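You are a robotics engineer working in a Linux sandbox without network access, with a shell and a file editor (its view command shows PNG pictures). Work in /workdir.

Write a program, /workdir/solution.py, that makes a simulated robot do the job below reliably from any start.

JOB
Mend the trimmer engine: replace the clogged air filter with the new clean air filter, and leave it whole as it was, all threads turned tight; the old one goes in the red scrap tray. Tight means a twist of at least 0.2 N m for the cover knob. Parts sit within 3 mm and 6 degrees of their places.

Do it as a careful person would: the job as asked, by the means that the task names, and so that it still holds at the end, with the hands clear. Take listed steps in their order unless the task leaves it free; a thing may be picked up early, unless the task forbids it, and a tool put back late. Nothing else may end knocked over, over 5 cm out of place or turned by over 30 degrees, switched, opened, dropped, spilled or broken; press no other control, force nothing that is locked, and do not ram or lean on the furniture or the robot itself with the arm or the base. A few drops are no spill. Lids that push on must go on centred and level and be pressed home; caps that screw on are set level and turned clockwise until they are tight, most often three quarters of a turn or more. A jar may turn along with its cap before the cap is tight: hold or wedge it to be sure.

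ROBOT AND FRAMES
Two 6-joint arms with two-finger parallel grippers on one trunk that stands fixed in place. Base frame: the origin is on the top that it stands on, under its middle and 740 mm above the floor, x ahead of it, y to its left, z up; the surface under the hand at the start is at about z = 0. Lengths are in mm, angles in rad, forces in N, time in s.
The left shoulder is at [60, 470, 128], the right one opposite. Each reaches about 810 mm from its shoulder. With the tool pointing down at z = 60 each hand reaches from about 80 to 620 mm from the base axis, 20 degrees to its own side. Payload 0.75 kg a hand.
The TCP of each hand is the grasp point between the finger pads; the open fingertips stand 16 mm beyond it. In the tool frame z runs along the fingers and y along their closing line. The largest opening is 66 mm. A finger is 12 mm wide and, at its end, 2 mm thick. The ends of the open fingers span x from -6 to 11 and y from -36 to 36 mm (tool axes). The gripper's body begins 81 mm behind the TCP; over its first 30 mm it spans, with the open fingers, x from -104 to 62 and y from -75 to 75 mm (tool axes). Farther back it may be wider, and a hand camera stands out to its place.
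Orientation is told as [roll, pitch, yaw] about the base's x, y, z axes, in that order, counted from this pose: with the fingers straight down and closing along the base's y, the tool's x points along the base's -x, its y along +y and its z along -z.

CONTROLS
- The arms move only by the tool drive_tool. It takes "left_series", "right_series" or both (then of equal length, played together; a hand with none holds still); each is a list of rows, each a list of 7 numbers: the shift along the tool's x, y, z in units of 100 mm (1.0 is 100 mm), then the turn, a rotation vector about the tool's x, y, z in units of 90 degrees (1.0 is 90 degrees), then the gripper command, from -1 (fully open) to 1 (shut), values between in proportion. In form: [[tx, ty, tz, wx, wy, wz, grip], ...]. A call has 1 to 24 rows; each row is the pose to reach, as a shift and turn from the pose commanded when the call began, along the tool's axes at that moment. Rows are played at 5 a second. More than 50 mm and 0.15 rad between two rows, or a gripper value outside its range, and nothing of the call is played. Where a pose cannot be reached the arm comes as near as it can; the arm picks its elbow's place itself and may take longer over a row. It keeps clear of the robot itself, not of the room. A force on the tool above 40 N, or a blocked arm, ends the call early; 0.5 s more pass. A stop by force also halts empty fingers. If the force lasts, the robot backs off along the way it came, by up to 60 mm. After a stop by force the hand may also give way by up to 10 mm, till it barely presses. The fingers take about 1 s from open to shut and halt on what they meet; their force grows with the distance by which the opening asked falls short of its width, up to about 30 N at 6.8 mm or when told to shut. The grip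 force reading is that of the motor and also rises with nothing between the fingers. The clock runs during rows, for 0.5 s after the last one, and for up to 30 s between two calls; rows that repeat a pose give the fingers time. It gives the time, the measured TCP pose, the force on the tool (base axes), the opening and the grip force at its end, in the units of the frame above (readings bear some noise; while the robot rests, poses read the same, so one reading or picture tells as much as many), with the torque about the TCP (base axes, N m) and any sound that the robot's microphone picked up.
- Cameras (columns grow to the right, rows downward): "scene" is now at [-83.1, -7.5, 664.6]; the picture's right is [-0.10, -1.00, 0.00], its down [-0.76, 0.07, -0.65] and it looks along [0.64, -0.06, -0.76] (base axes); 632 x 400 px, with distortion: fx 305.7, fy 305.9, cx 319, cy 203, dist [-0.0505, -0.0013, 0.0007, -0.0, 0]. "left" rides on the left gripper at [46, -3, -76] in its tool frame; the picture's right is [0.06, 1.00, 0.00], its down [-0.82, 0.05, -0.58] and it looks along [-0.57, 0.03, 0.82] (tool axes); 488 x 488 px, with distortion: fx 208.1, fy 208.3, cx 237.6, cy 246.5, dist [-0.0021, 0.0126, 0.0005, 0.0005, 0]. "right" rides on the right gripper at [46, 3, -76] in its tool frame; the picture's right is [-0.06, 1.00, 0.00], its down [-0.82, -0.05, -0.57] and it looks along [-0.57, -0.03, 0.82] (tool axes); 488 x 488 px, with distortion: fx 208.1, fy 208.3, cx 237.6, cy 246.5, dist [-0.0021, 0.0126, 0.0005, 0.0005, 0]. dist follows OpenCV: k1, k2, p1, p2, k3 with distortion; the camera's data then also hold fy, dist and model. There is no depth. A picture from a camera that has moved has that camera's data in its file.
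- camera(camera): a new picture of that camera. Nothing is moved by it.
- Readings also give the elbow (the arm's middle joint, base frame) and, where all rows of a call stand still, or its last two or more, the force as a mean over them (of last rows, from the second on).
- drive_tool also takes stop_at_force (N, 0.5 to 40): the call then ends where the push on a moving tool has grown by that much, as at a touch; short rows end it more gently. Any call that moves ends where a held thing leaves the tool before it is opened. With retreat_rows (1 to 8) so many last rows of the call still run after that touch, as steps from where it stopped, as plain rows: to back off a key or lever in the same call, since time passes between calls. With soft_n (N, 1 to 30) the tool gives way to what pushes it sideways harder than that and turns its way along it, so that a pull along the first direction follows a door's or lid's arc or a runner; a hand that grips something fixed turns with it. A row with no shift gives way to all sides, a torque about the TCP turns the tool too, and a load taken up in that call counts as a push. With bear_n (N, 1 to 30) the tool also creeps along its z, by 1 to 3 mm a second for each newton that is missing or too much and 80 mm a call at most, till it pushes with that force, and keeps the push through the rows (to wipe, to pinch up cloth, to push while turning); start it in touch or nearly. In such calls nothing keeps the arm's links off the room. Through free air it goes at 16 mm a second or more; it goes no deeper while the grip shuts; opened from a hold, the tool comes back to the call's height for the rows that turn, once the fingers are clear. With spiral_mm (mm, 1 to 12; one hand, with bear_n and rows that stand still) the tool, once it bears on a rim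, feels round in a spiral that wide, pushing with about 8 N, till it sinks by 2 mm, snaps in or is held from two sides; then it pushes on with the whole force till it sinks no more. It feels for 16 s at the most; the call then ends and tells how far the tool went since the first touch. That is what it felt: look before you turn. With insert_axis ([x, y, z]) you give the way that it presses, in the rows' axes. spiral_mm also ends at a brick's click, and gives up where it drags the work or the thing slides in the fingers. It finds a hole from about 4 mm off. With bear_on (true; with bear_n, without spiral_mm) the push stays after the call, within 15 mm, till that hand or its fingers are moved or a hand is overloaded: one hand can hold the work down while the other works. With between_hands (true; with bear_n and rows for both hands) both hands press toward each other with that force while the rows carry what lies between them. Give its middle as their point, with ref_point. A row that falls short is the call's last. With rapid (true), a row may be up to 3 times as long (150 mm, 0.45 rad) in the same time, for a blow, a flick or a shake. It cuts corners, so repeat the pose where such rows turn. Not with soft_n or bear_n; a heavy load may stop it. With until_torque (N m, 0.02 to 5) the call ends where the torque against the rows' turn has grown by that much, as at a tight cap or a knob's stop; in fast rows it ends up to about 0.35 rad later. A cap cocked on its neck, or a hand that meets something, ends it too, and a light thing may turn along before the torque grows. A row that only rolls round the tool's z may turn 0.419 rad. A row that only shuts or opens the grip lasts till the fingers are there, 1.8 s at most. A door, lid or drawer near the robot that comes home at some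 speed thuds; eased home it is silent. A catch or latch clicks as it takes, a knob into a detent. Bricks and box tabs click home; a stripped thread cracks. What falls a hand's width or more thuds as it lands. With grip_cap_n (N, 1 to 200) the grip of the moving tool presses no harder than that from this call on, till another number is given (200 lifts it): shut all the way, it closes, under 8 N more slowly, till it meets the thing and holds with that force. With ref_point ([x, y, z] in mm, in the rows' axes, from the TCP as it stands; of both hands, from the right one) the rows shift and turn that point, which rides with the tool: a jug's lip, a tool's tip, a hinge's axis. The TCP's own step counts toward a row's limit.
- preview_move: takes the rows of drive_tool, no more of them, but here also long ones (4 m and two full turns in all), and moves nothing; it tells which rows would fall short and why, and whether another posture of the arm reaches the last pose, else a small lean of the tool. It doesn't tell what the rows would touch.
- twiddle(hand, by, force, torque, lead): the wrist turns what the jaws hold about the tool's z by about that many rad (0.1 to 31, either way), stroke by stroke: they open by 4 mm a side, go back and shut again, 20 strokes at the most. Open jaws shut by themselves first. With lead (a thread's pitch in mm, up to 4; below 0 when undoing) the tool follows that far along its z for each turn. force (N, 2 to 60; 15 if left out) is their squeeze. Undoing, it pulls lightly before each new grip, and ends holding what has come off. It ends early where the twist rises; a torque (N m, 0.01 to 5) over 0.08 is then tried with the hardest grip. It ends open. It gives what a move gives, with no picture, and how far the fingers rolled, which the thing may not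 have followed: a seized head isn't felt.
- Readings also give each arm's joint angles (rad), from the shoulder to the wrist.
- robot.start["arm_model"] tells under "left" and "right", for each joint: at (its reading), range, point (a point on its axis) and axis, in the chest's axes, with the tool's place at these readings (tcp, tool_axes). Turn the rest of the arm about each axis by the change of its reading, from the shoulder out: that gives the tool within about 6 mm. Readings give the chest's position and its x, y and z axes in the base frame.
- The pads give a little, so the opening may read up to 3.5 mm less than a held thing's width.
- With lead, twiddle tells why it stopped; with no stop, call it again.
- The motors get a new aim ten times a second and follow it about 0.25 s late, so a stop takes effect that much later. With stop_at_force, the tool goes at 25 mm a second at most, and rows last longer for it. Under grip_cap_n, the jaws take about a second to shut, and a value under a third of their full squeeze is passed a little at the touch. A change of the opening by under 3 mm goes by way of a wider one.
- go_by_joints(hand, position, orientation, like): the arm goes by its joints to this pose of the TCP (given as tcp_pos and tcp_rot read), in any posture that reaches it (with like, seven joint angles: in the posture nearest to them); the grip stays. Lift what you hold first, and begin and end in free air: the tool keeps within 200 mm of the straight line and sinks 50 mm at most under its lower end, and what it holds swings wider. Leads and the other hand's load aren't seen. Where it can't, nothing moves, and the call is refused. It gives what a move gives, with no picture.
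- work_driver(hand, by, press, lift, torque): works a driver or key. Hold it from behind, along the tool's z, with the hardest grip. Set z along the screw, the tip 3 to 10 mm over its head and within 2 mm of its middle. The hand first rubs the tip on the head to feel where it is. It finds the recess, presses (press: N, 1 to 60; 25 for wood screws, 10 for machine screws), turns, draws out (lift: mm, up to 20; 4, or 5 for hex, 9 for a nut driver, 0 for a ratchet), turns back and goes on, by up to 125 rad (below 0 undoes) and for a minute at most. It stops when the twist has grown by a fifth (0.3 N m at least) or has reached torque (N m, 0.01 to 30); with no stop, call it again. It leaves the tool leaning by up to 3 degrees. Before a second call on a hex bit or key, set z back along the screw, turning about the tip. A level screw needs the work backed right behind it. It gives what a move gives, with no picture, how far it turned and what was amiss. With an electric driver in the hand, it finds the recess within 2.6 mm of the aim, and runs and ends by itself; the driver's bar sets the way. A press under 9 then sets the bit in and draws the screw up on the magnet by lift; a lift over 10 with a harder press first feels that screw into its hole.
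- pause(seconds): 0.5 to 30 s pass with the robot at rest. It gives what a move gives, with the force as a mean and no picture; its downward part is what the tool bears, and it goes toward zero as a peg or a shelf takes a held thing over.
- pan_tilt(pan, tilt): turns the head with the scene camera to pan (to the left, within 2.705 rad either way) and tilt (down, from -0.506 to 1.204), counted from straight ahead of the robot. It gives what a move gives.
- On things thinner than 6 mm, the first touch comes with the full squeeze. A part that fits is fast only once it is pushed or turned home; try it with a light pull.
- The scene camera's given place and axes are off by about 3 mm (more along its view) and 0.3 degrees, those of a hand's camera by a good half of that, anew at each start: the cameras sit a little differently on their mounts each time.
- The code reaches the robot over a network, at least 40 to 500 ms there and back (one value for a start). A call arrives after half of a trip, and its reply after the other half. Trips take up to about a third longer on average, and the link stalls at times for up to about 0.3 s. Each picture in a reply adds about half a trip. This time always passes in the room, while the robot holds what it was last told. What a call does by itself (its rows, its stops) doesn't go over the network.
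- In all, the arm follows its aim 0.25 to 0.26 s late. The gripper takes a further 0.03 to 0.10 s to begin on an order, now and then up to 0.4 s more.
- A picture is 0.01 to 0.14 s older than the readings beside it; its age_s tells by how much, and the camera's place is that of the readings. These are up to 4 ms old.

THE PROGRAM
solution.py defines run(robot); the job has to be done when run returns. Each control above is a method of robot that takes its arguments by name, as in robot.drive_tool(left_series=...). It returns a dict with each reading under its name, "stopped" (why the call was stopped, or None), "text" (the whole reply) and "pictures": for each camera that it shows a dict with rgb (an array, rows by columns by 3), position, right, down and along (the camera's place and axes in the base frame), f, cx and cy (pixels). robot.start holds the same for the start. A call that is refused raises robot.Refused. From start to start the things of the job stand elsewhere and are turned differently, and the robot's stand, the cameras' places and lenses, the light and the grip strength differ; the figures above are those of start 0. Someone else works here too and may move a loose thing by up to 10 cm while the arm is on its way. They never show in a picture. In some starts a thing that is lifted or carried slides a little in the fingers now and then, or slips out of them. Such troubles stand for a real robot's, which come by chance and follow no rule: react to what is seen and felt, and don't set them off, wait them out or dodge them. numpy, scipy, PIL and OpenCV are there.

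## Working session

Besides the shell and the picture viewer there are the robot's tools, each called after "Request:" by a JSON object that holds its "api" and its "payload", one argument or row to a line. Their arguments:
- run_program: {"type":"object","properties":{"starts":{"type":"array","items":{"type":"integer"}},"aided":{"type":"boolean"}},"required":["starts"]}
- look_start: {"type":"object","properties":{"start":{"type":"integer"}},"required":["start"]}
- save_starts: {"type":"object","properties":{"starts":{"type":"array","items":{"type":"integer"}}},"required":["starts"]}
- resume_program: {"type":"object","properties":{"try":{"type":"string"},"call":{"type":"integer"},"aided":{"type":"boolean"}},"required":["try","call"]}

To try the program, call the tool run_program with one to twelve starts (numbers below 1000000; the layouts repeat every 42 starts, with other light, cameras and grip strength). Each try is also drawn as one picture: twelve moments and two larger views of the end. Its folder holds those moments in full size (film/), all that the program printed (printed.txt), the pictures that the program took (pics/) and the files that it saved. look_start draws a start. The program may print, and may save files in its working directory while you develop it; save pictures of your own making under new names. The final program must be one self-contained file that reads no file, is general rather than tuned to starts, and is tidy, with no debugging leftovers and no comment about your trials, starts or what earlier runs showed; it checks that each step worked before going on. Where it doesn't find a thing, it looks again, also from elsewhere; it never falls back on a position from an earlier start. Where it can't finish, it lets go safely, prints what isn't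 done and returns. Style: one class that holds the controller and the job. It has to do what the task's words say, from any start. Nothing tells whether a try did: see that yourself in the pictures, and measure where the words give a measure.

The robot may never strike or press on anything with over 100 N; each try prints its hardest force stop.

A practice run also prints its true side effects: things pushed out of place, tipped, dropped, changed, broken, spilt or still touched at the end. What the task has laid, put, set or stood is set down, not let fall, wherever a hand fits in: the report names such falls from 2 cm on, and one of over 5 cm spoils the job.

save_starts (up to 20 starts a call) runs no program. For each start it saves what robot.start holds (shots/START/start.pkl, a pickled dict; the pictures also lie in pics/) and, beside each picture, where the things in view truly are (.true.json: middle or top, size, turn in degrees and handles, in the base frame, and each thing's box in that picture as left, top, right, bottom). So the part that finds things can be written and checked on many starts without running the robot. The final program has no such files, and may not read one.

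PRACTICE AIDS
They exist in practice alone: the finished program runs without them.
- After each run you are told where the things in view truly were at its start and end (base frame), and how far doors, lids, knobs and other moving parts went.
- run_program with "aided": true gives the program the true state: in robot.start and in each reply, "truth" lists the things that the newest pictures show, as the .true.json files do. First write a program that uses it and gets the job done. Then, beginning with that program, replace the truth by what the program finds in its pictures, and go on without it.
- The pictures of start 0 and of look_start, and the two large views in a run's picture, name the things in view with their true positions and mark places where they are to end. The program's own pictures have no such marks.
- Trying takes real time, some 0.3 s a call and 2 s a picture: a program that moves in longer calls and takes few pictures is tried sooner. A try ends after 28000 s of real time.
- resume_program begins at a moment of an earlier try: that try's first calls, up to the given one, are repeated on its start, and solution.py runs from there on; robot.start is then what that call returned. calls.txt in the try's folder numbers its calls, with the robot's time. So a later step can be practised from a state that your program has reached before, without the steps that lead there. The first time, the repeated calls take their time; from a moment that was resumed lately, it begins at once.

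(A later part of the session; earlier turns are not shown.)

```bash
cd /workdir; cat src/a_head.py
```

```text
"""Replaces the air filter of the trimmer engine and puts the clogged one in the scrap tray.

Things are found by laying wire models of them onto the pictures. Since the hands are not
quite where the joints say, every look through a hand's camera also corrects a running
estimate of that arm's joint offsets. Lengths are in mm and angles in rad.
"""
from collections import Counter, namedtuple
from itertools import product
from typing import NamedTuple

import cv2
import numpy as np
from scipy.spatial.transform import Rotation

EX, EY, EZ = np.eye(3)


# Frames

def turn(vector):
    return Rotation.from_rotvec(vector).as_matrix()


def pose(rotation=np.eye(3), position=(0, 0, 0)):
    frame = np.eye(4)
    frame[:3, :3], frame[:3, 3] = rotation, position
    return frame


def upright(x=0.0, y=0.0, z=0.0, yaw=0.0):
    return pose(turn(yaw * EZ), (x, y, z))


def heading(frame):
    return np.arctan2(frame[..., 1, 0] - frame[..., 0, 1], frame[..., 0, 0] + frame[..., 1, 1])


def inverse(frame):
    return pose(frame[:3, :3].T, -frame[:3, :3].T @ frame[:3, 3])


def carry(frame, points):
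    return np.asarray(points, float) @ frame[:3, :3].T + frame[:3, 3]


def nudge(twist):
    return pose(turn(twist[3:]), twist[:3])


def twist_of(frame):
    return np.r_[frame[:3, 3], Rotation.from_matrix(frame[:3, :3]).as_rotvec()]


def twist_map(frame):
    """The matrix that takes a small twist from a frame's own axes to those it is given in."""
    rotation = frame[:3, :3]
    return np.block([[rotation, np.cross(np.eye(3), frame[:3, 3]) @ rotation], [np.zeros((3, 3)), rotation]])


def variances(*deviations):
    return np.diag(np.square(deviations))


def wrapped(angle, period=2 * np.pi):
    return (angle + period / 2) % period - period / 2


# Wire models. An edge sample holds its point, the normals of the two faces that meet there,
# the radius that rounds them off, and its kind.

OUTLINE, CREASE, MARK, CREST = range(4)
Shape = namedtuple("Shape", "edges solids")


def edge_rows(points, face_a, face_b, radius=0.0, kind=OUTLINE):
    rows = np.zeros((len(points), 11))
    rows[:, :3], rows[:, 3:6], rows[:, 6:9], rows[:, 9], rows[:, 10] = points, face_a, face_b, radius, kind
    return rows


def placed(edges, frame):
    rows = edges.copy()
    rows[:, :9] = (edges[:, :9].reshape(-1, 3) @ frame[:3, :3].T).reshape(-1, 9)
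    rows[:, :3] += frame[:3, 3]
    return rows


def between(start, end, step):
    start, end = np.array(start, float), np.array(end, float)
    count = max(2, int(np.linalg.norm(end - start) / step + 0.37))
    return start + (np.arange(count)[:, None] + 0.5) / count * (end - start)


def block(low, high, radius=0.0, kind=OUTLINE, step=4.5, posts=False, bottom=True):
    """The level edges of a box, and with posts the upright ones too."""
    rows = []
    for along, sign_a, sign_b in product(range(2 + posts), (-1, 1), (-1, 1)):
        a, b = sign_a * np.eye(3)[(along + 1) % 3], sign_b * np.eye(3)[(along + 2) % 3]
        if bottom or (a + b)[2] >= 0:
            start = np.where(a + b > 0, np.subtract(high, radius), np.add(low, radius))
            end = start.copy()
            end[along] = high[along] - radius
            rows.append(edge_rows(between(start, end, step), a, b, radius, kind))
    return np.vstack(rows)


def rim(centre, radius, face, count=24, kind=OUTLINE):
    """The round edge of a flat face with this normal."""
    first = np.roll(np.abs(face), 1)
    angles = 2 * np.pi * (np.arange(count)[:, None] + 0.5) / count
    out = np.cos(angles) * first + np.sin(angles) * np.cross(face, first)
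    return edge_rows(np.array(centre) + radius * out, face, out, kind=kind)


def rod(start, end, radius, step=4.5):
    """The outline of a cylinder that lies along one of the axes."""
    along = int(np.argmax(np.abs(np.subtract(end, start))))
    a, b = np.eye(3)[(along + 1) % 3], np.eye(3)[(along + 2) % 3]
    points = between(start, end, step)
    return np.vstack([edge_rows(points, i * a, j * b, radius) for i, j in product((-1, 1), (-1, 1))])


def line(start, end, face=EZ, step=4.0, kind=MARK):
    """A line on a flat face with this normal."""
    side = np.cross(np.subtract(end, start), face)
    return edge_rows(between(start, end, step), face, side / np.linalg.norm(side), kind=kind)


def oblong(x, y, z, face, step=4.0):
    """The lines round a level rectangle with these half sizes."""
    corners = [(x, y, z), (-x, y, z), (-x, -y, z), (x, -y, z)]
    return np.vstack([line(corners[i - 1], corners[i], face, step) for i in range(4)])


def shape(edges, solids=(), origin=0.0):
    """A shape from its edges and the boxes that hide what lies behind them."""
    return Shape(placed(np.vstack(edges), upright(z=-origin)),
                 np.array(solids, float).reshape(-1, 2, 3) - origin * EZ)


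def lattice(low, high, step=20):
    """Points that fill a box."""
    axes = [np.linspace(a, b, int(np.ceil((b - a) / step)) + 1) for a, b in zip(low, high)]
    return np.stack(np.meshgrid(*axes), -1).reshape(-1, 3)


SEAT = 138.0
STUD = 49.0
PLEAT = 4.825


def engine_shape():
    """The bare engine. Its origin is the foot of the stud, and x points to the cylinder."""
    label = [(70.4, -16.1, 184.5), (118.3, -16.1, 184.5), (118.3, 3.7, 184.5), (70.4, 3.7, 184.5)]
    fuel_cap = np.vstack([rim((0, 0, 0), 17.4, EZ), rim((0, 0, -12.7), 17.4, -EZ),
                          rod((0, 0, -12.7), (0, 0, 0), 17.4)])
    edges = [line(label[i - 1], label[i]) for i in range(4)] + [
        placed(fuel_cap, pose(turn(0.81 * EX), (102.3, -69.9, 59.8))),
        block((60.4, -28.2, 163.8), (128.5, 68.1, 184.1), 7.7),
        block((-36.8, -60.6, 0), (144.8, 71.9, 9.8), step=8),
        block((-34.1, -66.4, 9.6), (142, 78.2, 57.3), 14.9, step=6),
        block((-30.7, -48, 112.5), (30.7, 47.8, SEAT), 2.1),
        rod((126, -42.2, 136.3), (164, -42.2, 136.3), 6.9),
        rod((20, 5.9, 92), (115, 5.9, 92), 39.9, 5),
        rod((-64.2, 5.9, 92), (-47.5, 5.9, 92), 14.8),
        rim((-64.2, 5.9, 92), 14.8, -EX, 20),
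        rod((0, 0, 160), (0, 0, SEAT + STUD - 1), 2.8, 2.5)]
    solids = [((62.9, -25.7, 166.3), (126, 65.6, 181.6)), ((62, -28.3, 110), (128.9, 74.6, 163)),
              ((92.4, -75.1, 40), (112.4, -58.1, 54.7)), ((-33.1, -65.4, 24.5), (141, 77.2, 42.4)),
              ((-28.5, -60, 10.8), (136.4, 71.4, 51.7)), ((-25, -22.2, 63.5), (160, 33.8, 119.5)),
              ((-25, -32.2, 81.5), (160, 43.8, 101.5)), ((125, -46.2, 66.5), (160, 57.8, 116.5)),
              ((-64, -4.6, 81.1), (-20, 16.2, 101.9)), ((-40, -16.2, 71.5), (-20, 27.8, 111.5)),
              ((-29.8, -47, 113.4), (29.8, 47, 137.1))]
    return shape(edges, solids, SEAT)


def knob_shape():
    """Like the other parts, the knob has its origin in the middle of its top."""
    radii = np.array([17.0 if lobe == "1" else 14.2 for lobe in "00100110011001110111011100110011"])
    angles = np.arange(32) * np.pi / 16
    corners = radii[:, None] * np.c_[np.cos(angles), np.sin(angles), np.zeros(32)]
    sides = np.roll(corners, -1, 0) - corners
    out = np.cross(sides, EZ) / np.linalg.norm(sides, axis=1, keepdims=True)
    edges = [edge_rows(corners + share * sides + z * EZ, face, out)
             for share in (0.3, 0.7) for z, face in ((-1.3, EZ), (-13.8, -EZ))]
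    return shape(edges, [((-10, -10, -20), (10, 10, -2.5)), ((-13.5, -4.5, -13.8), (13.5, 4.5, -2.5)),
                         ((-4.5, -13.5, -13.8), (4.5, 13.5, -2.5))])


def cover_shape():
    body, ridge = ((-30, -47, -38), (30, 47, -11.3)), ((-20, -36, -11.3), (20, 36, 0))
    edges = [block(*body, kind=CREASE, step=4, posts=True), block(*ridge, kind=CREASE, step=4, bottom=False),
             rim((0, 0, 0), 4, EZ, 16, MARK), rim((0, 0, -13.8), 4, -EZ, 16, MARK),
             oblong(27.5, 44.5, -13.8, -EZ), oblong(27.5, 44.5, -38, -EZ)]
    walls = [((x - 1, -47, -38), (x + 1, 47, -13)) for x in (-29, 29)]
    walls += [((-30, y - 1, -38), (30, y + 1, -13)) for y in (-46, 46)]
    return shape(edges, [((-30, -47, -13.8), (30, 47, -11.3)), ridge, *walls])


def filter_shape():
    edges = [rim((0, 0, 0), radius, EZ, kind=MARK) for radius in (4.35, 6.8)]
    edges += [oblong(22.1, 37.1, -22, -EZ, 3), rim((0, 0, -22), 4.2, -EZ, 16, MARK)]
    for pleat in range(-7, 8):
        y, depths = PLEAT * pleat, (1.3, 2.6) if abs(pleat) < 7 else (1.5, 4, 7, 10)
        for start, end in [(-20.5, 20.5)] if abs(pleat) > 1 else [(-20.5, -9), (9, 20.5)]:
            edges.append(line((start, y, -0.4), (end, y, -0.4), step=7, kind=CREST))
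        for i, j in product((-1, 1), (-1, 1)):
            points = [(21.05 * i, y + j * (0.5 + 0.17 * depth), -depth) for depth in depths]
            edges.append(edge_rows(points, i * EX, (0, 0.986 * j, 0.168)))
    return shape(edges, [((-20.5, -33.3, -21.5), (20.5, 33.3, -0.8))])


def far_filter_shape():
    """The filter from so far off that its pleats run together."""
    return shape([block((-22, -35, -20), (22, 35, 0), step=5, posts=True), rim((0, 0, 0), 7, EZ, 12, MARK),
                  block((-22, -37.4, -22), (22, 37.4, -20), step=10), rim((0, 0, -22), 4.2, -EZ, 8, MARK)],
                 [((-22, -35, -22), (22, 35, 0))])


def tray_shape():
    side = np.vstack([edge_rows(between((73.5, -66, 11.5), (73.5, 66, 11.5), 7), EZ, EX),
                      edge_rows(between((69.5, -66, 0), (69.5, 66, 0), 7), -EZ, EX)])
    return shape([placed(side, upright(yaw=quarter * np.pi / 2)) for quarter in range(4)])


def leaflet_shape():
    """The leaflet, which leans back along y from the middle of its foot."""
    edges = [line((-210, y, 0), (210, y, 0), step=12) for y in (0, 138, 268, 300)]
    edges += [line((x, 0, 0), (x, 300 if abs(x) > 100 else 268, 0), step=12) for x in (-210, -68, 68, 210)]
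    return shape([placed(np.vstack(edges), pose(turn(1.054 * EX)))])


def fingers_shape(opening):
    """The edges of the fingers' inner faces, in the tool's frame."""
    strokes = [((8.7, 15.7), (-1.6, 15.9), 2), ((-1.6, 15.9), (-13.6, -55), 3.3), ((4.4, -6.1), (-5.7, -58), 3.3),
               ((4.4, -6.1), (15.3, -47), 3.3), ((8.7, 15.7), (22.2, -42), 4)]
    return shape([line((a[0], side * opening / 2, a[1]), (b[0], side * opening / 2, b[1]), -side * EY, step)
                  for side in (-1, 1) for a, b, step in strokes])


def assembly(shapes, frames):
    """One shape made of several; the boxes of each are moved along with its origin."""
    return Shape(np.vstack([placed(part.edges, frame) for part, frame in zip(shapes, frames)]),
                 np.vstack([part.solids + frame[:3, 3] for part, frame in zip(shapes, frames)]))


class Part(NamedTuple):
    label: str
    shape: Shape
    guises: list  # The shapes, and the shifts along y, to try once it is roughly found.
    colours: tuple  # Its shares of red, green and blue, from above and from below.
    glare: float  # The brightest that it may look.
    proof: float  # The support that a fit needs to be believed.
    half: tuple
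    height: float
    period: float  # The turn that maps it on itself.
    seat: float  # The height of its top over the stud's foot.
    entry: float  # How far over its seat its hole meets the stud.
    width: float  # Its width where it is gripped.
    hold: float  # The height of the TCP over its top.
    squeeze: float


KNOB, COVER, FILTER = knob_shape(), cover_shape(), filter_shape()
GREY, YELLOW, BROWN, CREAM = (0.35, 0.33, 0.32), (0.46, 0.37, 0.17), (0.44, 0.32, 0.24), (0.37, 0.34, 0.29)
LOBES = [(assembly([KNOB], [upright(yaw=step * np.pi / 16)]), 0) for step in range(32)]
PLEATS = [(FILTER, PLEAT * step) for step in range(-2, 3)]
PARTS = {"knob": Part("knob", KNOB, LOBES, colours=(GREY, GREY), glare=200, proof=0.5, half=(17, 17), height=20,
                      period=np.pi / 4, seat=58, entry=11, width=32, hold=3, squeeze=25),
         "cover": Part("cover", COVER, [(COVER, 0)], colours=(YELLOW, YELLOW), glare=300, proof=0.55, half=(30, 47),
                       height=38, period=2 * np.pi, seat=38, entry=24, width=59, hold=-11, squeeze=25),
         "old": Part("clogged filter", FILTER, PLEATS, colours=(BROWN, GREY), glare=160, proof=0.64,
                     half=(23.5, 38.5), height=22, period=np.pi, seat=22, entry=STUD, width=44.5, hold=1.5, squeeze=20)}
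PARTS["new"] = PARTS["old"]._replace(label="clean filter", colours=(CREAM, GREY), glare=300)
ENGINE, FAR_FILTER, TRAY, LEAFLET = engine_shape(), far_filter_shape(), tray_shape(), leaflet_shape()

# Boxes for the hands to keep clear of, each in its owner's frame, and points that fill a hand.
ENGINE_BULK = np.array([((-38, -68, 0), (144, 80, 57)), ((84, -84, 30), (120, -50, 73)),
                        ((-65, -36, 50), (115, 48, 133)), ((110, -52, 38), (171, 62, 146)),
                        ((-32, -49, 110), (32, 49, SEAT + 4)), ((50, -30, 110), (134, 80, 185)),
                        ((84, 18, 185), (106, 44, 198)), ((-4, -4, SEAT), (4, 4, SEAT + STUD))]) - SEAT * EZ
LEAFLET_BULK = np.array([((-212, 25 * k - 3, 0), (212, 195, 44 * k + 44)) for k in range(6)], float)
TRAY_BULK = np.array([((-76, -76, 0), (76, 76, 12))], float)
WALL_BULK = np.array([((5, -900, 0), (200, 900, 700)), ((-28, -900, 255), (200, 900, 292))], float)
ROBOT_BULK = np.array([((-45, -45, 0), (45, 45, 60)), ((-35, -28, 0), (25, 28, 105)),
                       ((-50, -18, 0), (14, 18, 200)), ((-100, -18, 0), (0, 18, 520)),
                       ((-200, 365, 0), (165, 575, 25)), ((-200, 395, 0), (135, 545, 160)),
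                       ((-200, -575, 0), (165, -365, 25)), ((-200, -545, 0), (135, -395, 160))], float)
PALM = np.vstack([lattice((-104, -75, -135), (62, 75, -81), 28), lattice((-45, -45, -230), (45, 45, -135), 45),
                  lattice((40, -20, -66), (64, 20, -66), 40)])
HAND = np.vstack([PALM, lattice((-16, -62, -81), (30, 62, -45), 25), lattice((-10, -48, -45), (20, 48, -15), 25),
                  lattice((-6, -36, -15), (11, 36, 16), 18)])
```

```bash
cd /workdir; cat src/b_vision.py
```

```text
# Pictures

Fit = namedtuple("Fit", "frame support count information")


def camera_pose(picture):
    axes = np.array([picture["right"], picture["down"], picture["along"]], float).T
    return pose(Rotation.from_matrix(axes).as_matrix(), picture["position"])


def project(picture, points):
    """The pixels of points that are given in the camera's frame."""
    depth = np.maximum(points[..., 2], 1.0)
    x, y = points[..., 0] / depth, points[..., 1] / depth
    k1, k2, p1, p2, k3 = picture["dist"]
    r2 = np.minimum(x * x + y * y, 3.0)
    gain = 1 + r2 * (k1 + r2 * (k2 + r2 * k3))
    u = x * gain + 2 * p1 * x * y + p2 * (r2 + 2 * x * x)
    v = y * gain + p1 * (r2 + 2 * y * y) + 2 * p2 * x * y
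    return np.stack([picture["cx"] + picture["f"] * u, picture["cy"] + picture["fy"] * v], -1)


def shadow(picture, frame, boxes, margin=0.0):
    """A mask of the pixels that boxes cover; frame is their pose in the camera's."""
    mask = np.zeros(picture["rgb"].shape[:2], np.uint8)
    for low, high in boxes:
        corners = carry(frame, lattice(low - margin, high + margin, 60))
        corners = corners[corners[:, 2] > 10]
        if len(corners) > 2:
            cv2.fillConvexPoly(mask, cv2.convexHull(project(picture, corners).astype(np.int32)), 1)
    return mask


def finger_mask(picture, mount, opening):
    """A mask of what a hand's camera sees of the hand itself."""
    mask = np.zeros(picture["rgb"].shape[:2], np.uint8)
    mask[-26:] = 1
    for side in (-1, 1):
        y = side * (opening / 2 + np.array([-1.5, -2, 20]))
        front, back, beside = project(picture, carry(inverse(mount), np.c_[(10, -3, 10), y, (17, 17, 17)]))
        out = (beside - front) / np.linalg.norm(beside - front)
        down = side * np.array([-out[1], out[0]])
        corners = [front, back, back + 300 * down + 75 * out, back + 300 * down + 400 * out,
                   front + 55 * down + 400 * out]
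        cv2.fillPoly(mask, [np.int32(corners)], 1)
    return mask


def outline(edges, eye):
    """Where edges lie as seen from this eye: their points, their tangents, and which of them show."""
    points, a, b, radius, kind = edges[:, :3], edges[:, 3:6], edges[:, 6:9], edges[:, 9:10], edges[:, 10]
    tangent = np.cross(a, b)
    view = eye - points
    view -= tangent * np.sum(view * tangent, 1, keepdims=True)
    distance = np.linalg.norm(view, axis=1, keepdims=True)
    view /= distance
    normal = np.cross(tangent, view)
    normal *= np.where(np.sum(normal * (a + b), 1, keepdims=True) < 0, -1, 1)
    sine = np.minimum(radius / distance, 0.9)
    normal = normal * np.sqrt(1 - sine ** 2) + view * sine
    facing_a, facing_b = np.sum(view * a, 1), np.sum(view * b, 1)
    shows = (np.sum(normal * a, 1) >= 0) & (np.sum(normal * b, 1) >= 0)
    shows |= (kind == CREASE) & (np.minimum(facing_a, facing_b) > 0.12)
    return points + radius * normal, tangent, np.where(kind >= MARK, facing_a > 0.1, shows)


def hidden(points, eye, solids):
    """Which points lie behind one of these boxes."""
    way = eye - points
    way = np.where(np.abs(way) < 1e-9, 1e-9, way)
    a, b = (solids[:, None, 0] + 0.05 - points) / way, (solids[:, None, 1] - 0.05 - points) / way
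    enter, leave = np.minimum(a, b).max(2), np.maximum(a, b).min(2)
    return ((enter < leave) & (leave > 1e-3) & (enter < 1)).any(0)


def sight(picture, model, frame, mask=None):
    """The visible edge samples of a shape: their kinds, points, pixels and normals in the picture."""
    eye = inverse(frame)[:3, 3]
    points, tangent, shows = outline(model.edges, eye)
    seen = carry(frame, points)
    pixels = project(picture, seen)
    height, width = picture["rgb"].shape[:2]
    index = np.flatnonzero(shows & (seen[:, 2] > 20) & (pixels > 3).all(1) & (pixels < (width - 4, height - 4)).all(1))
    if mask is not None:
        index = index[mask[pixels[index, 1].astype(int), pixels[index, 0].astype(int)] == 0]
    index = index[~hidden(points[index], eye, model.solids)]
    along = project(picture, carry(frame, points[index] + 0.5 * tangent[index])) - pixels[index]
    length = np.linalg.norm(along, axis=1, keepdims=True) + 1e-9
    keep = length[:, 0] * seen[index, 2] > 0.12 * picture["f"]
    index = index[keep]
    return model.edges[index, 10], points[index], pixels[index], (along[:, ::-1] * (-1, 1) / length)[keep]


def pixel_slopes(picture, frame, points):
    """How the pixels of these points move with each element of a twist of the frame."""
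    moves = np.concatenate([np.eye(3)[:, None] + 0 * points, np.cross(np.eye(3)[:, None], points) / 100])
    slopes = project(picture, carry(frame, points + 0.1 * moves)) - project(picture, carry(frame, points))
    return slopes * np.repeat([10, 1000], 3)[:, None, None]


def steps_across(image, kinds, pixels, normals, reach):
    """Offsets and strengths of the four clearest colour steps, or bright crests, along each normal."""
    span = np.arange(-reach - 1, reach + 1.01, 0.5)
    profile = 0
    for shift in (-1.5, 0, 1.5):
        at = ((pixels + shift * normals[:, ::-1] * (-1, 1))[:, None] + span[:, None] * normals[:, None])
        profile = profile + cv2.remap(image, at.astype(np.float32), None, cv2.INTER_CUBIC,
                                      borderMode=cv2.BORDER_REPLICATE) / 3
    light = np.pad(profile.mean(2), ((0, 0), (2, 2)), "edge")
    crest = 1.5 * np.maximum(light[:, 3:-3] - (light[:, :-6] + light[:, 6:]) / 2, 0)
    signal = np.where(kinds[:, None] == CREST, crest, np.linalg.norm(profile[:, 2:] - profile[:, :-2], axis=2))
    before, here, after = signal[:, :-2], signal[:, 1:-1], signal[:, 2:]
    strongest = cv2.dilate(signal, np.ones((1, 11), np.uint8))[:, 1:-1]
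    peaks = np.where((here >= before) & (here > after) & (here > 0.5 * strongest), here, 0)
    offsets = span[2:-2] + 0.25 * (before - after) / np.minimum(before - 2 * here + after, -1e-6)
    best = np.argsort(-peaks, 1)[:, :4]
    return np.take_along_axis(offsets, best, 1), np.take_along_axis(peaks, best, 1)


def fit_edges(picture, model, prior, spread, mask=None, start=np.zeros(6), widths=(3, 2, 1.3, 0.9, 0.7)):
    """Lays a shape's edges onto the picture.

    prior is its expected pose in the camera's frame and spread the covariance of a twist from
    there. The fit's support is the share of the edge samples that found their edge.
    """
    image, stiffness, twist = picture["rgb"].astype(np.float32), np.linalg.inv(spread), start
    faint = np.minimum(2 + 0.07 * cv2.blur(image, (7, 7)).mean(2), 10)
    for width in widths:
        kinds, points, pixels, normals = sight(picture, model, prior @ nudge(twist), mask)
        if len(points) < 10:
            return Fit(prior, 0.0, 0, np.zeros((6, 6)))
        offsets, strengths = steps_across(image, kinds, pixels, normals, int(2 * width + 2))
        slopes = np.sum(pixel_slopes(picture, prior @ nudge(twist), points) * normals, 2).T
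        clear = strengths ** 2 / (strengths ** 2 + faint[tuple(pixels.T[::-1].astype(int))][:, None] ** 2)
        change = np.zeros(6)
        for _ in range(4):
            weights = clear * np.exp(-(offsets - (slopes @ change)[:, None]) ** 2 / (2 * width ** 2))
            weights /= (weights.sum(1, keepdims=True) + 0.15) * (2 * width) ** 2
            information = slopes.T @ (slopes * weights.sum(1)[:, None])
            change = np.linalg.solve(information + stiffness, slopes.T @ (weights * offsets).sum(1) - stiffness @ twist)
        twist = twist + change
    support = (clear * np.exp(-(offsets - (slopes @ change)[:, None]) ** 2 / 2)).max(1).mean()
    return Fit(prior @ nudge(twist), support, len(points), information)


def grain(picture, blur, mask=None):
    """The run of the edges near each pixel, as a complex number at twice their normal's angle."""
    image = cv2.GaussianBlur(picture["rgb"].astype(np.float32), (0, 0), 0.7)
    gx, gy = cv2.Sobel(image, -1, 1, 0, scale=0.25), cv2.Sobel(image, -1, 0, 1, scale=0.25)
    xx, yy, xy = (gx * gx).sum(2), (gy * gy).sum(2), (gx * gy).sum(2)
    field = np.dstack([xx - yy, 2 * xy]) / (xx + yy + 14.0 ** 2)[..., None]
    if mask is not None:
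        field[mask > 0] = 0
    field = cv2.GaussianBlur(field, (0, 0), blur)
    field = field[..., 0] + 1j * field[..., 1]
    field /= np.abs(field) + 1.0 / blur
    field[[0, -1]] = field[:, [0, -1]] = 0
    return field


def agreement(picture, field, model, frame, twists):
    """How well a shape's edges run with the picture's, for small twists from a pose."""
    _, points, pixels, normals = sight(picture, model, frame)
    if len(points) < 10:
        return np.zeros(len(twists))
    pick = np.linspace(0, len(points) - 1, min(200, len(points))).astype(int)
    slopes = pixel_slopes(picture, frame, points[pick]).reshape(6, -1)
    at = (twists @ slopes + pixels[pick].ravel() + 0.5).astype(np.int32)
    columns, rows = at[:, 0::2].clip(0, field.shape[1] - 1), at[:, 1::2].clip(0, field.shape[0] - 1)
    return (field[rows, columns] @ (normals[pick, 0] - 1j * normals[pick, 1]) ** 2).real / (len(pick) + 10)


def track(picture, model, prior, spread, mask=None):
    """Like fit_edges, for a pose that may be many pixels off."""
    chance, root = np.random.default_rng(0), np.linalg.cholesky(spread)
    draws = 1.3 * chance.normal(size=(3000, 6))
    for blur, scatter in ((5, 0.5), (3, 0.3), (2, 0.15), (1.5, 0)):
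        scores = agreement(picture, grain(picture, blur, mask), model, prior, draws @ root.T)
        draws = np.repeat(draws[np.argsort(0.002 * (draws ** 2).sum(1) - scores)[:50]], 40, 0)
        draws += scatter * chance.normal(size=draws.shape)
    starts = [np.zeros(6), *draws[:1200:400] @ root.T]
    fits = [fit_edges(picture, model, prior, spread, mask, start) for start in starts]
    return max(fits, key=lambda fit: fit.support - 0.002 * strain(prior, fit.frame, spread))


def match(picture, part, prior, spread, mask):
    """Like track, for a part whose lobes or pleats may lie in several ways."""
    rough = twist_of(inverse(prior) @ track(picture, part.shape, prior, spread, mask).frame)
    fits = [fit_edges(picture, guise, prior, spread, mask, rough + np.r_[shift * EY, 0, 0, 0], (1.5, 1, 0.7))
            for guise, shift in part.guises]
    return max(fits, key=lambda fit: fit.support - 0.002 * strain(prior, fit.frame, spread))


def merit_of(fit, few=40):
    """A fit's support, less something where few edges bear it out."""
    return fit.support * fit.count / (fit.count + few)


def strain(prior, frame, spread):
    """The squared distance of a pose from the expected one, in standard deviations."""
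    twist = twist_of(inverse(prior) @ frame)
    return twist @ np.linalg.solve(spread, twist)


def scan(picture, camera, model, centre, extent, yaws, mask, keep, stance):
    """The likeliest poses of a shape that stands in a stance, at one of the yaws, within a level rectangle."""
    field, to_camera, found = grain(picture, 2.0, mask), inverse(camera), []
    counts = np.ceil(np.divide(extent, carry(to_camera, centre)[2].clip(200) / 10)).astype(int)
    tile = np.divide(extent, counts)
    for i, j in product(*[np.arange(1 - count, count, 2) for count in counts]):
        middle = centre + np.r_[tile * (i, j), 0]
        step = 3.5 * carry(to_camera, middle)[2] / picture["f"]
        if step > 0.8:
            shifts = lattice((*-tile, 0), (*tile, 0), step)
            for yaw in yaws:
                frame = upright(*middle, yaw) @ stance
                scores = agreement(picture, field, model, to_camera @ frame, np.c_[shifts @ frame[:3, :3], 0 * shifts])
                found.append((scores.max(), upright(*shifts[np.argmax(scores)]) @ frame))
    chosen = []
    for _, frame in sorted(found, key=lambda item: -item[0]):
        if len(chosen) < keep and all(np.linalg.norm(frame[:3, 3] - other[:3, 3]) > 10 for other in chosen):
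            chosen.append(frame)
    return chosen


def spot_fits(picture, camera, model, centre, extent, yaws, mask=None, keep=4, stance=np.eye(4)):
    """The fits of a shape at the likeliest of its standing poses, best first."""
    axes = twist_map(pose(stance[:3, :3].T))
    spread = axes @ variances(12, 12, 3, 0.006, 0.006, 0.15) @ axes.T
    fits = [fit_edges(picture, model, inverse(camera) @ frame, spread, mask)
            for frame in scan(picture, camera, model, np.array(centre, float), extent, yaws, mask, keep, stance)]
    return sorted(fits, key=lambda fit: -fit.support)


def colours(picture, frame, points, mask=None):
    """The colours at points of a frame that is given in the camera's, and which of them are in sight."""
    seen = carry(frame, points)
    at = project(picture, seen).astype(np.float32).reshape(len(points), -1, 2)
    clear = np.ones(picture["rgb"].shape[:2], np.uint8) if mask is None else 1 - mask
    known = (cv2.remap(clear, at, None, cv2.INTER_NEAREST) > 0).reshape(seen.shape[:-1]) & (seen[..., 2] > 30)
    return cv2.remap(picture["rgb"], at, None, cv2.INTER_LINEAR).reshape(seen.shape).astype(np.float32), known


def tint(picture, frame, half, mask=None):
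    """The middling shares of red, green and blue on a level square round a frame's origin, and its brightness."""
    values, known = colours(picture, frame, lattice((-half, -half, 0), (half, half, 0), half / 8), mask)
    if not known.any():
        return np.ones(3) / 3, 255
    values = values[known] + 3
    return np.median(values / values.sum(1, keepdims=True), 0), np.median(values)


def looks_like(picture, part, frame, mask):
    """Whether the picture has a part's colour where the part would be."""
    shares, brightness = tint(picture, frame @ upright(z=-part.height / 2), part.half[0] / 2, mask)
    from_below = int(frame[:3, 2] @ frame[:3, 3] > 0)
    return np.abs(shares - part.colours[from_below]).max() < 0.115 and brightness < part.glare


def table_end(picture, camera):
    """How far ahead the table meets the wall: the first clear step in brightness that runs all along it."""
    points = np.stack(np.meshgrid(np.arange(520, 900, 3.0), np.arange(-150, 450, 15), [0], indexing="ij"), -1)[:, :, 0]
    light = np.log(colours(picture, inverse(camera), points)[0].mean(2) + 10)
    steps = np.median(np.abs(light[4:] - light[:-4]), 1)
    return points[3 + np.argmax(steps > 0.6 * steps.max()), 0, 0]


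def filter_places(picture, camera, mask):
    """Places that look like the clean filter from afar, a dark dot on a pale block: (score, pose), best first."""
    xs, ys = np.arange(60, 620, 1.5), np.arange(-520, 520, 1.5)
    points = np.stack(np.meshgrid(xs, ys, [24.0], indexing="ij"), -1)[:, :, 0]
    view, known = colours(picture, inverse(camera), points, mask)
    light, colour = cv2.GaussianBlur(np.log(view.mean(2) + 10), (0, 0), 2.3), cv2.GaussianBlur(view, (0, 0), 6)
    around = [np.roll(light, (round(10 * np.cos(a)), round(10 * np.sin(a))), (0, 1)) for a in np.arange(8) * np.pi / 4]
    dot = np.where(known & (np.ptp(colour, axis=2) < 0.33 * (colour.max(2) + 10)), np.sort(around, 0)[1] - light, 0)
    peaks = np.argwhere((dot == cv2.dilate(dot, np.ones((13, 13)))) & (dot > 0.08))
    field, shifts, places = grain(picture, 1.3, mask), lattice((-3, -3, 0), (3, 3, 0), 3), []
    for i, j in peaks[np.argsort(-dot[tuple(peaks.T)])][:80]:
        frames = [inverse(camera) @ upright(xs[i], ys[j], 24, yaw) for yaw in np.arange(16) * np.pi / 16]
        scores = [agreement(picture, field, FAR_FILTER, frame, np.c_[shifts, 0 * shifts]).max() for frame in frames]
        fit = fit_edges(picture, FAR_FILTER, frames[np.argmax(scores)], variances(3, 3, 2, 0.01, 0.01, 0.1), mask,
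                        widths=(1.5, 1, 0.7))
        places.append((max(scores) + fit.support / 2, camera @ fit.frame))
    return sorted(places, key=lambda place: -place[0])
```

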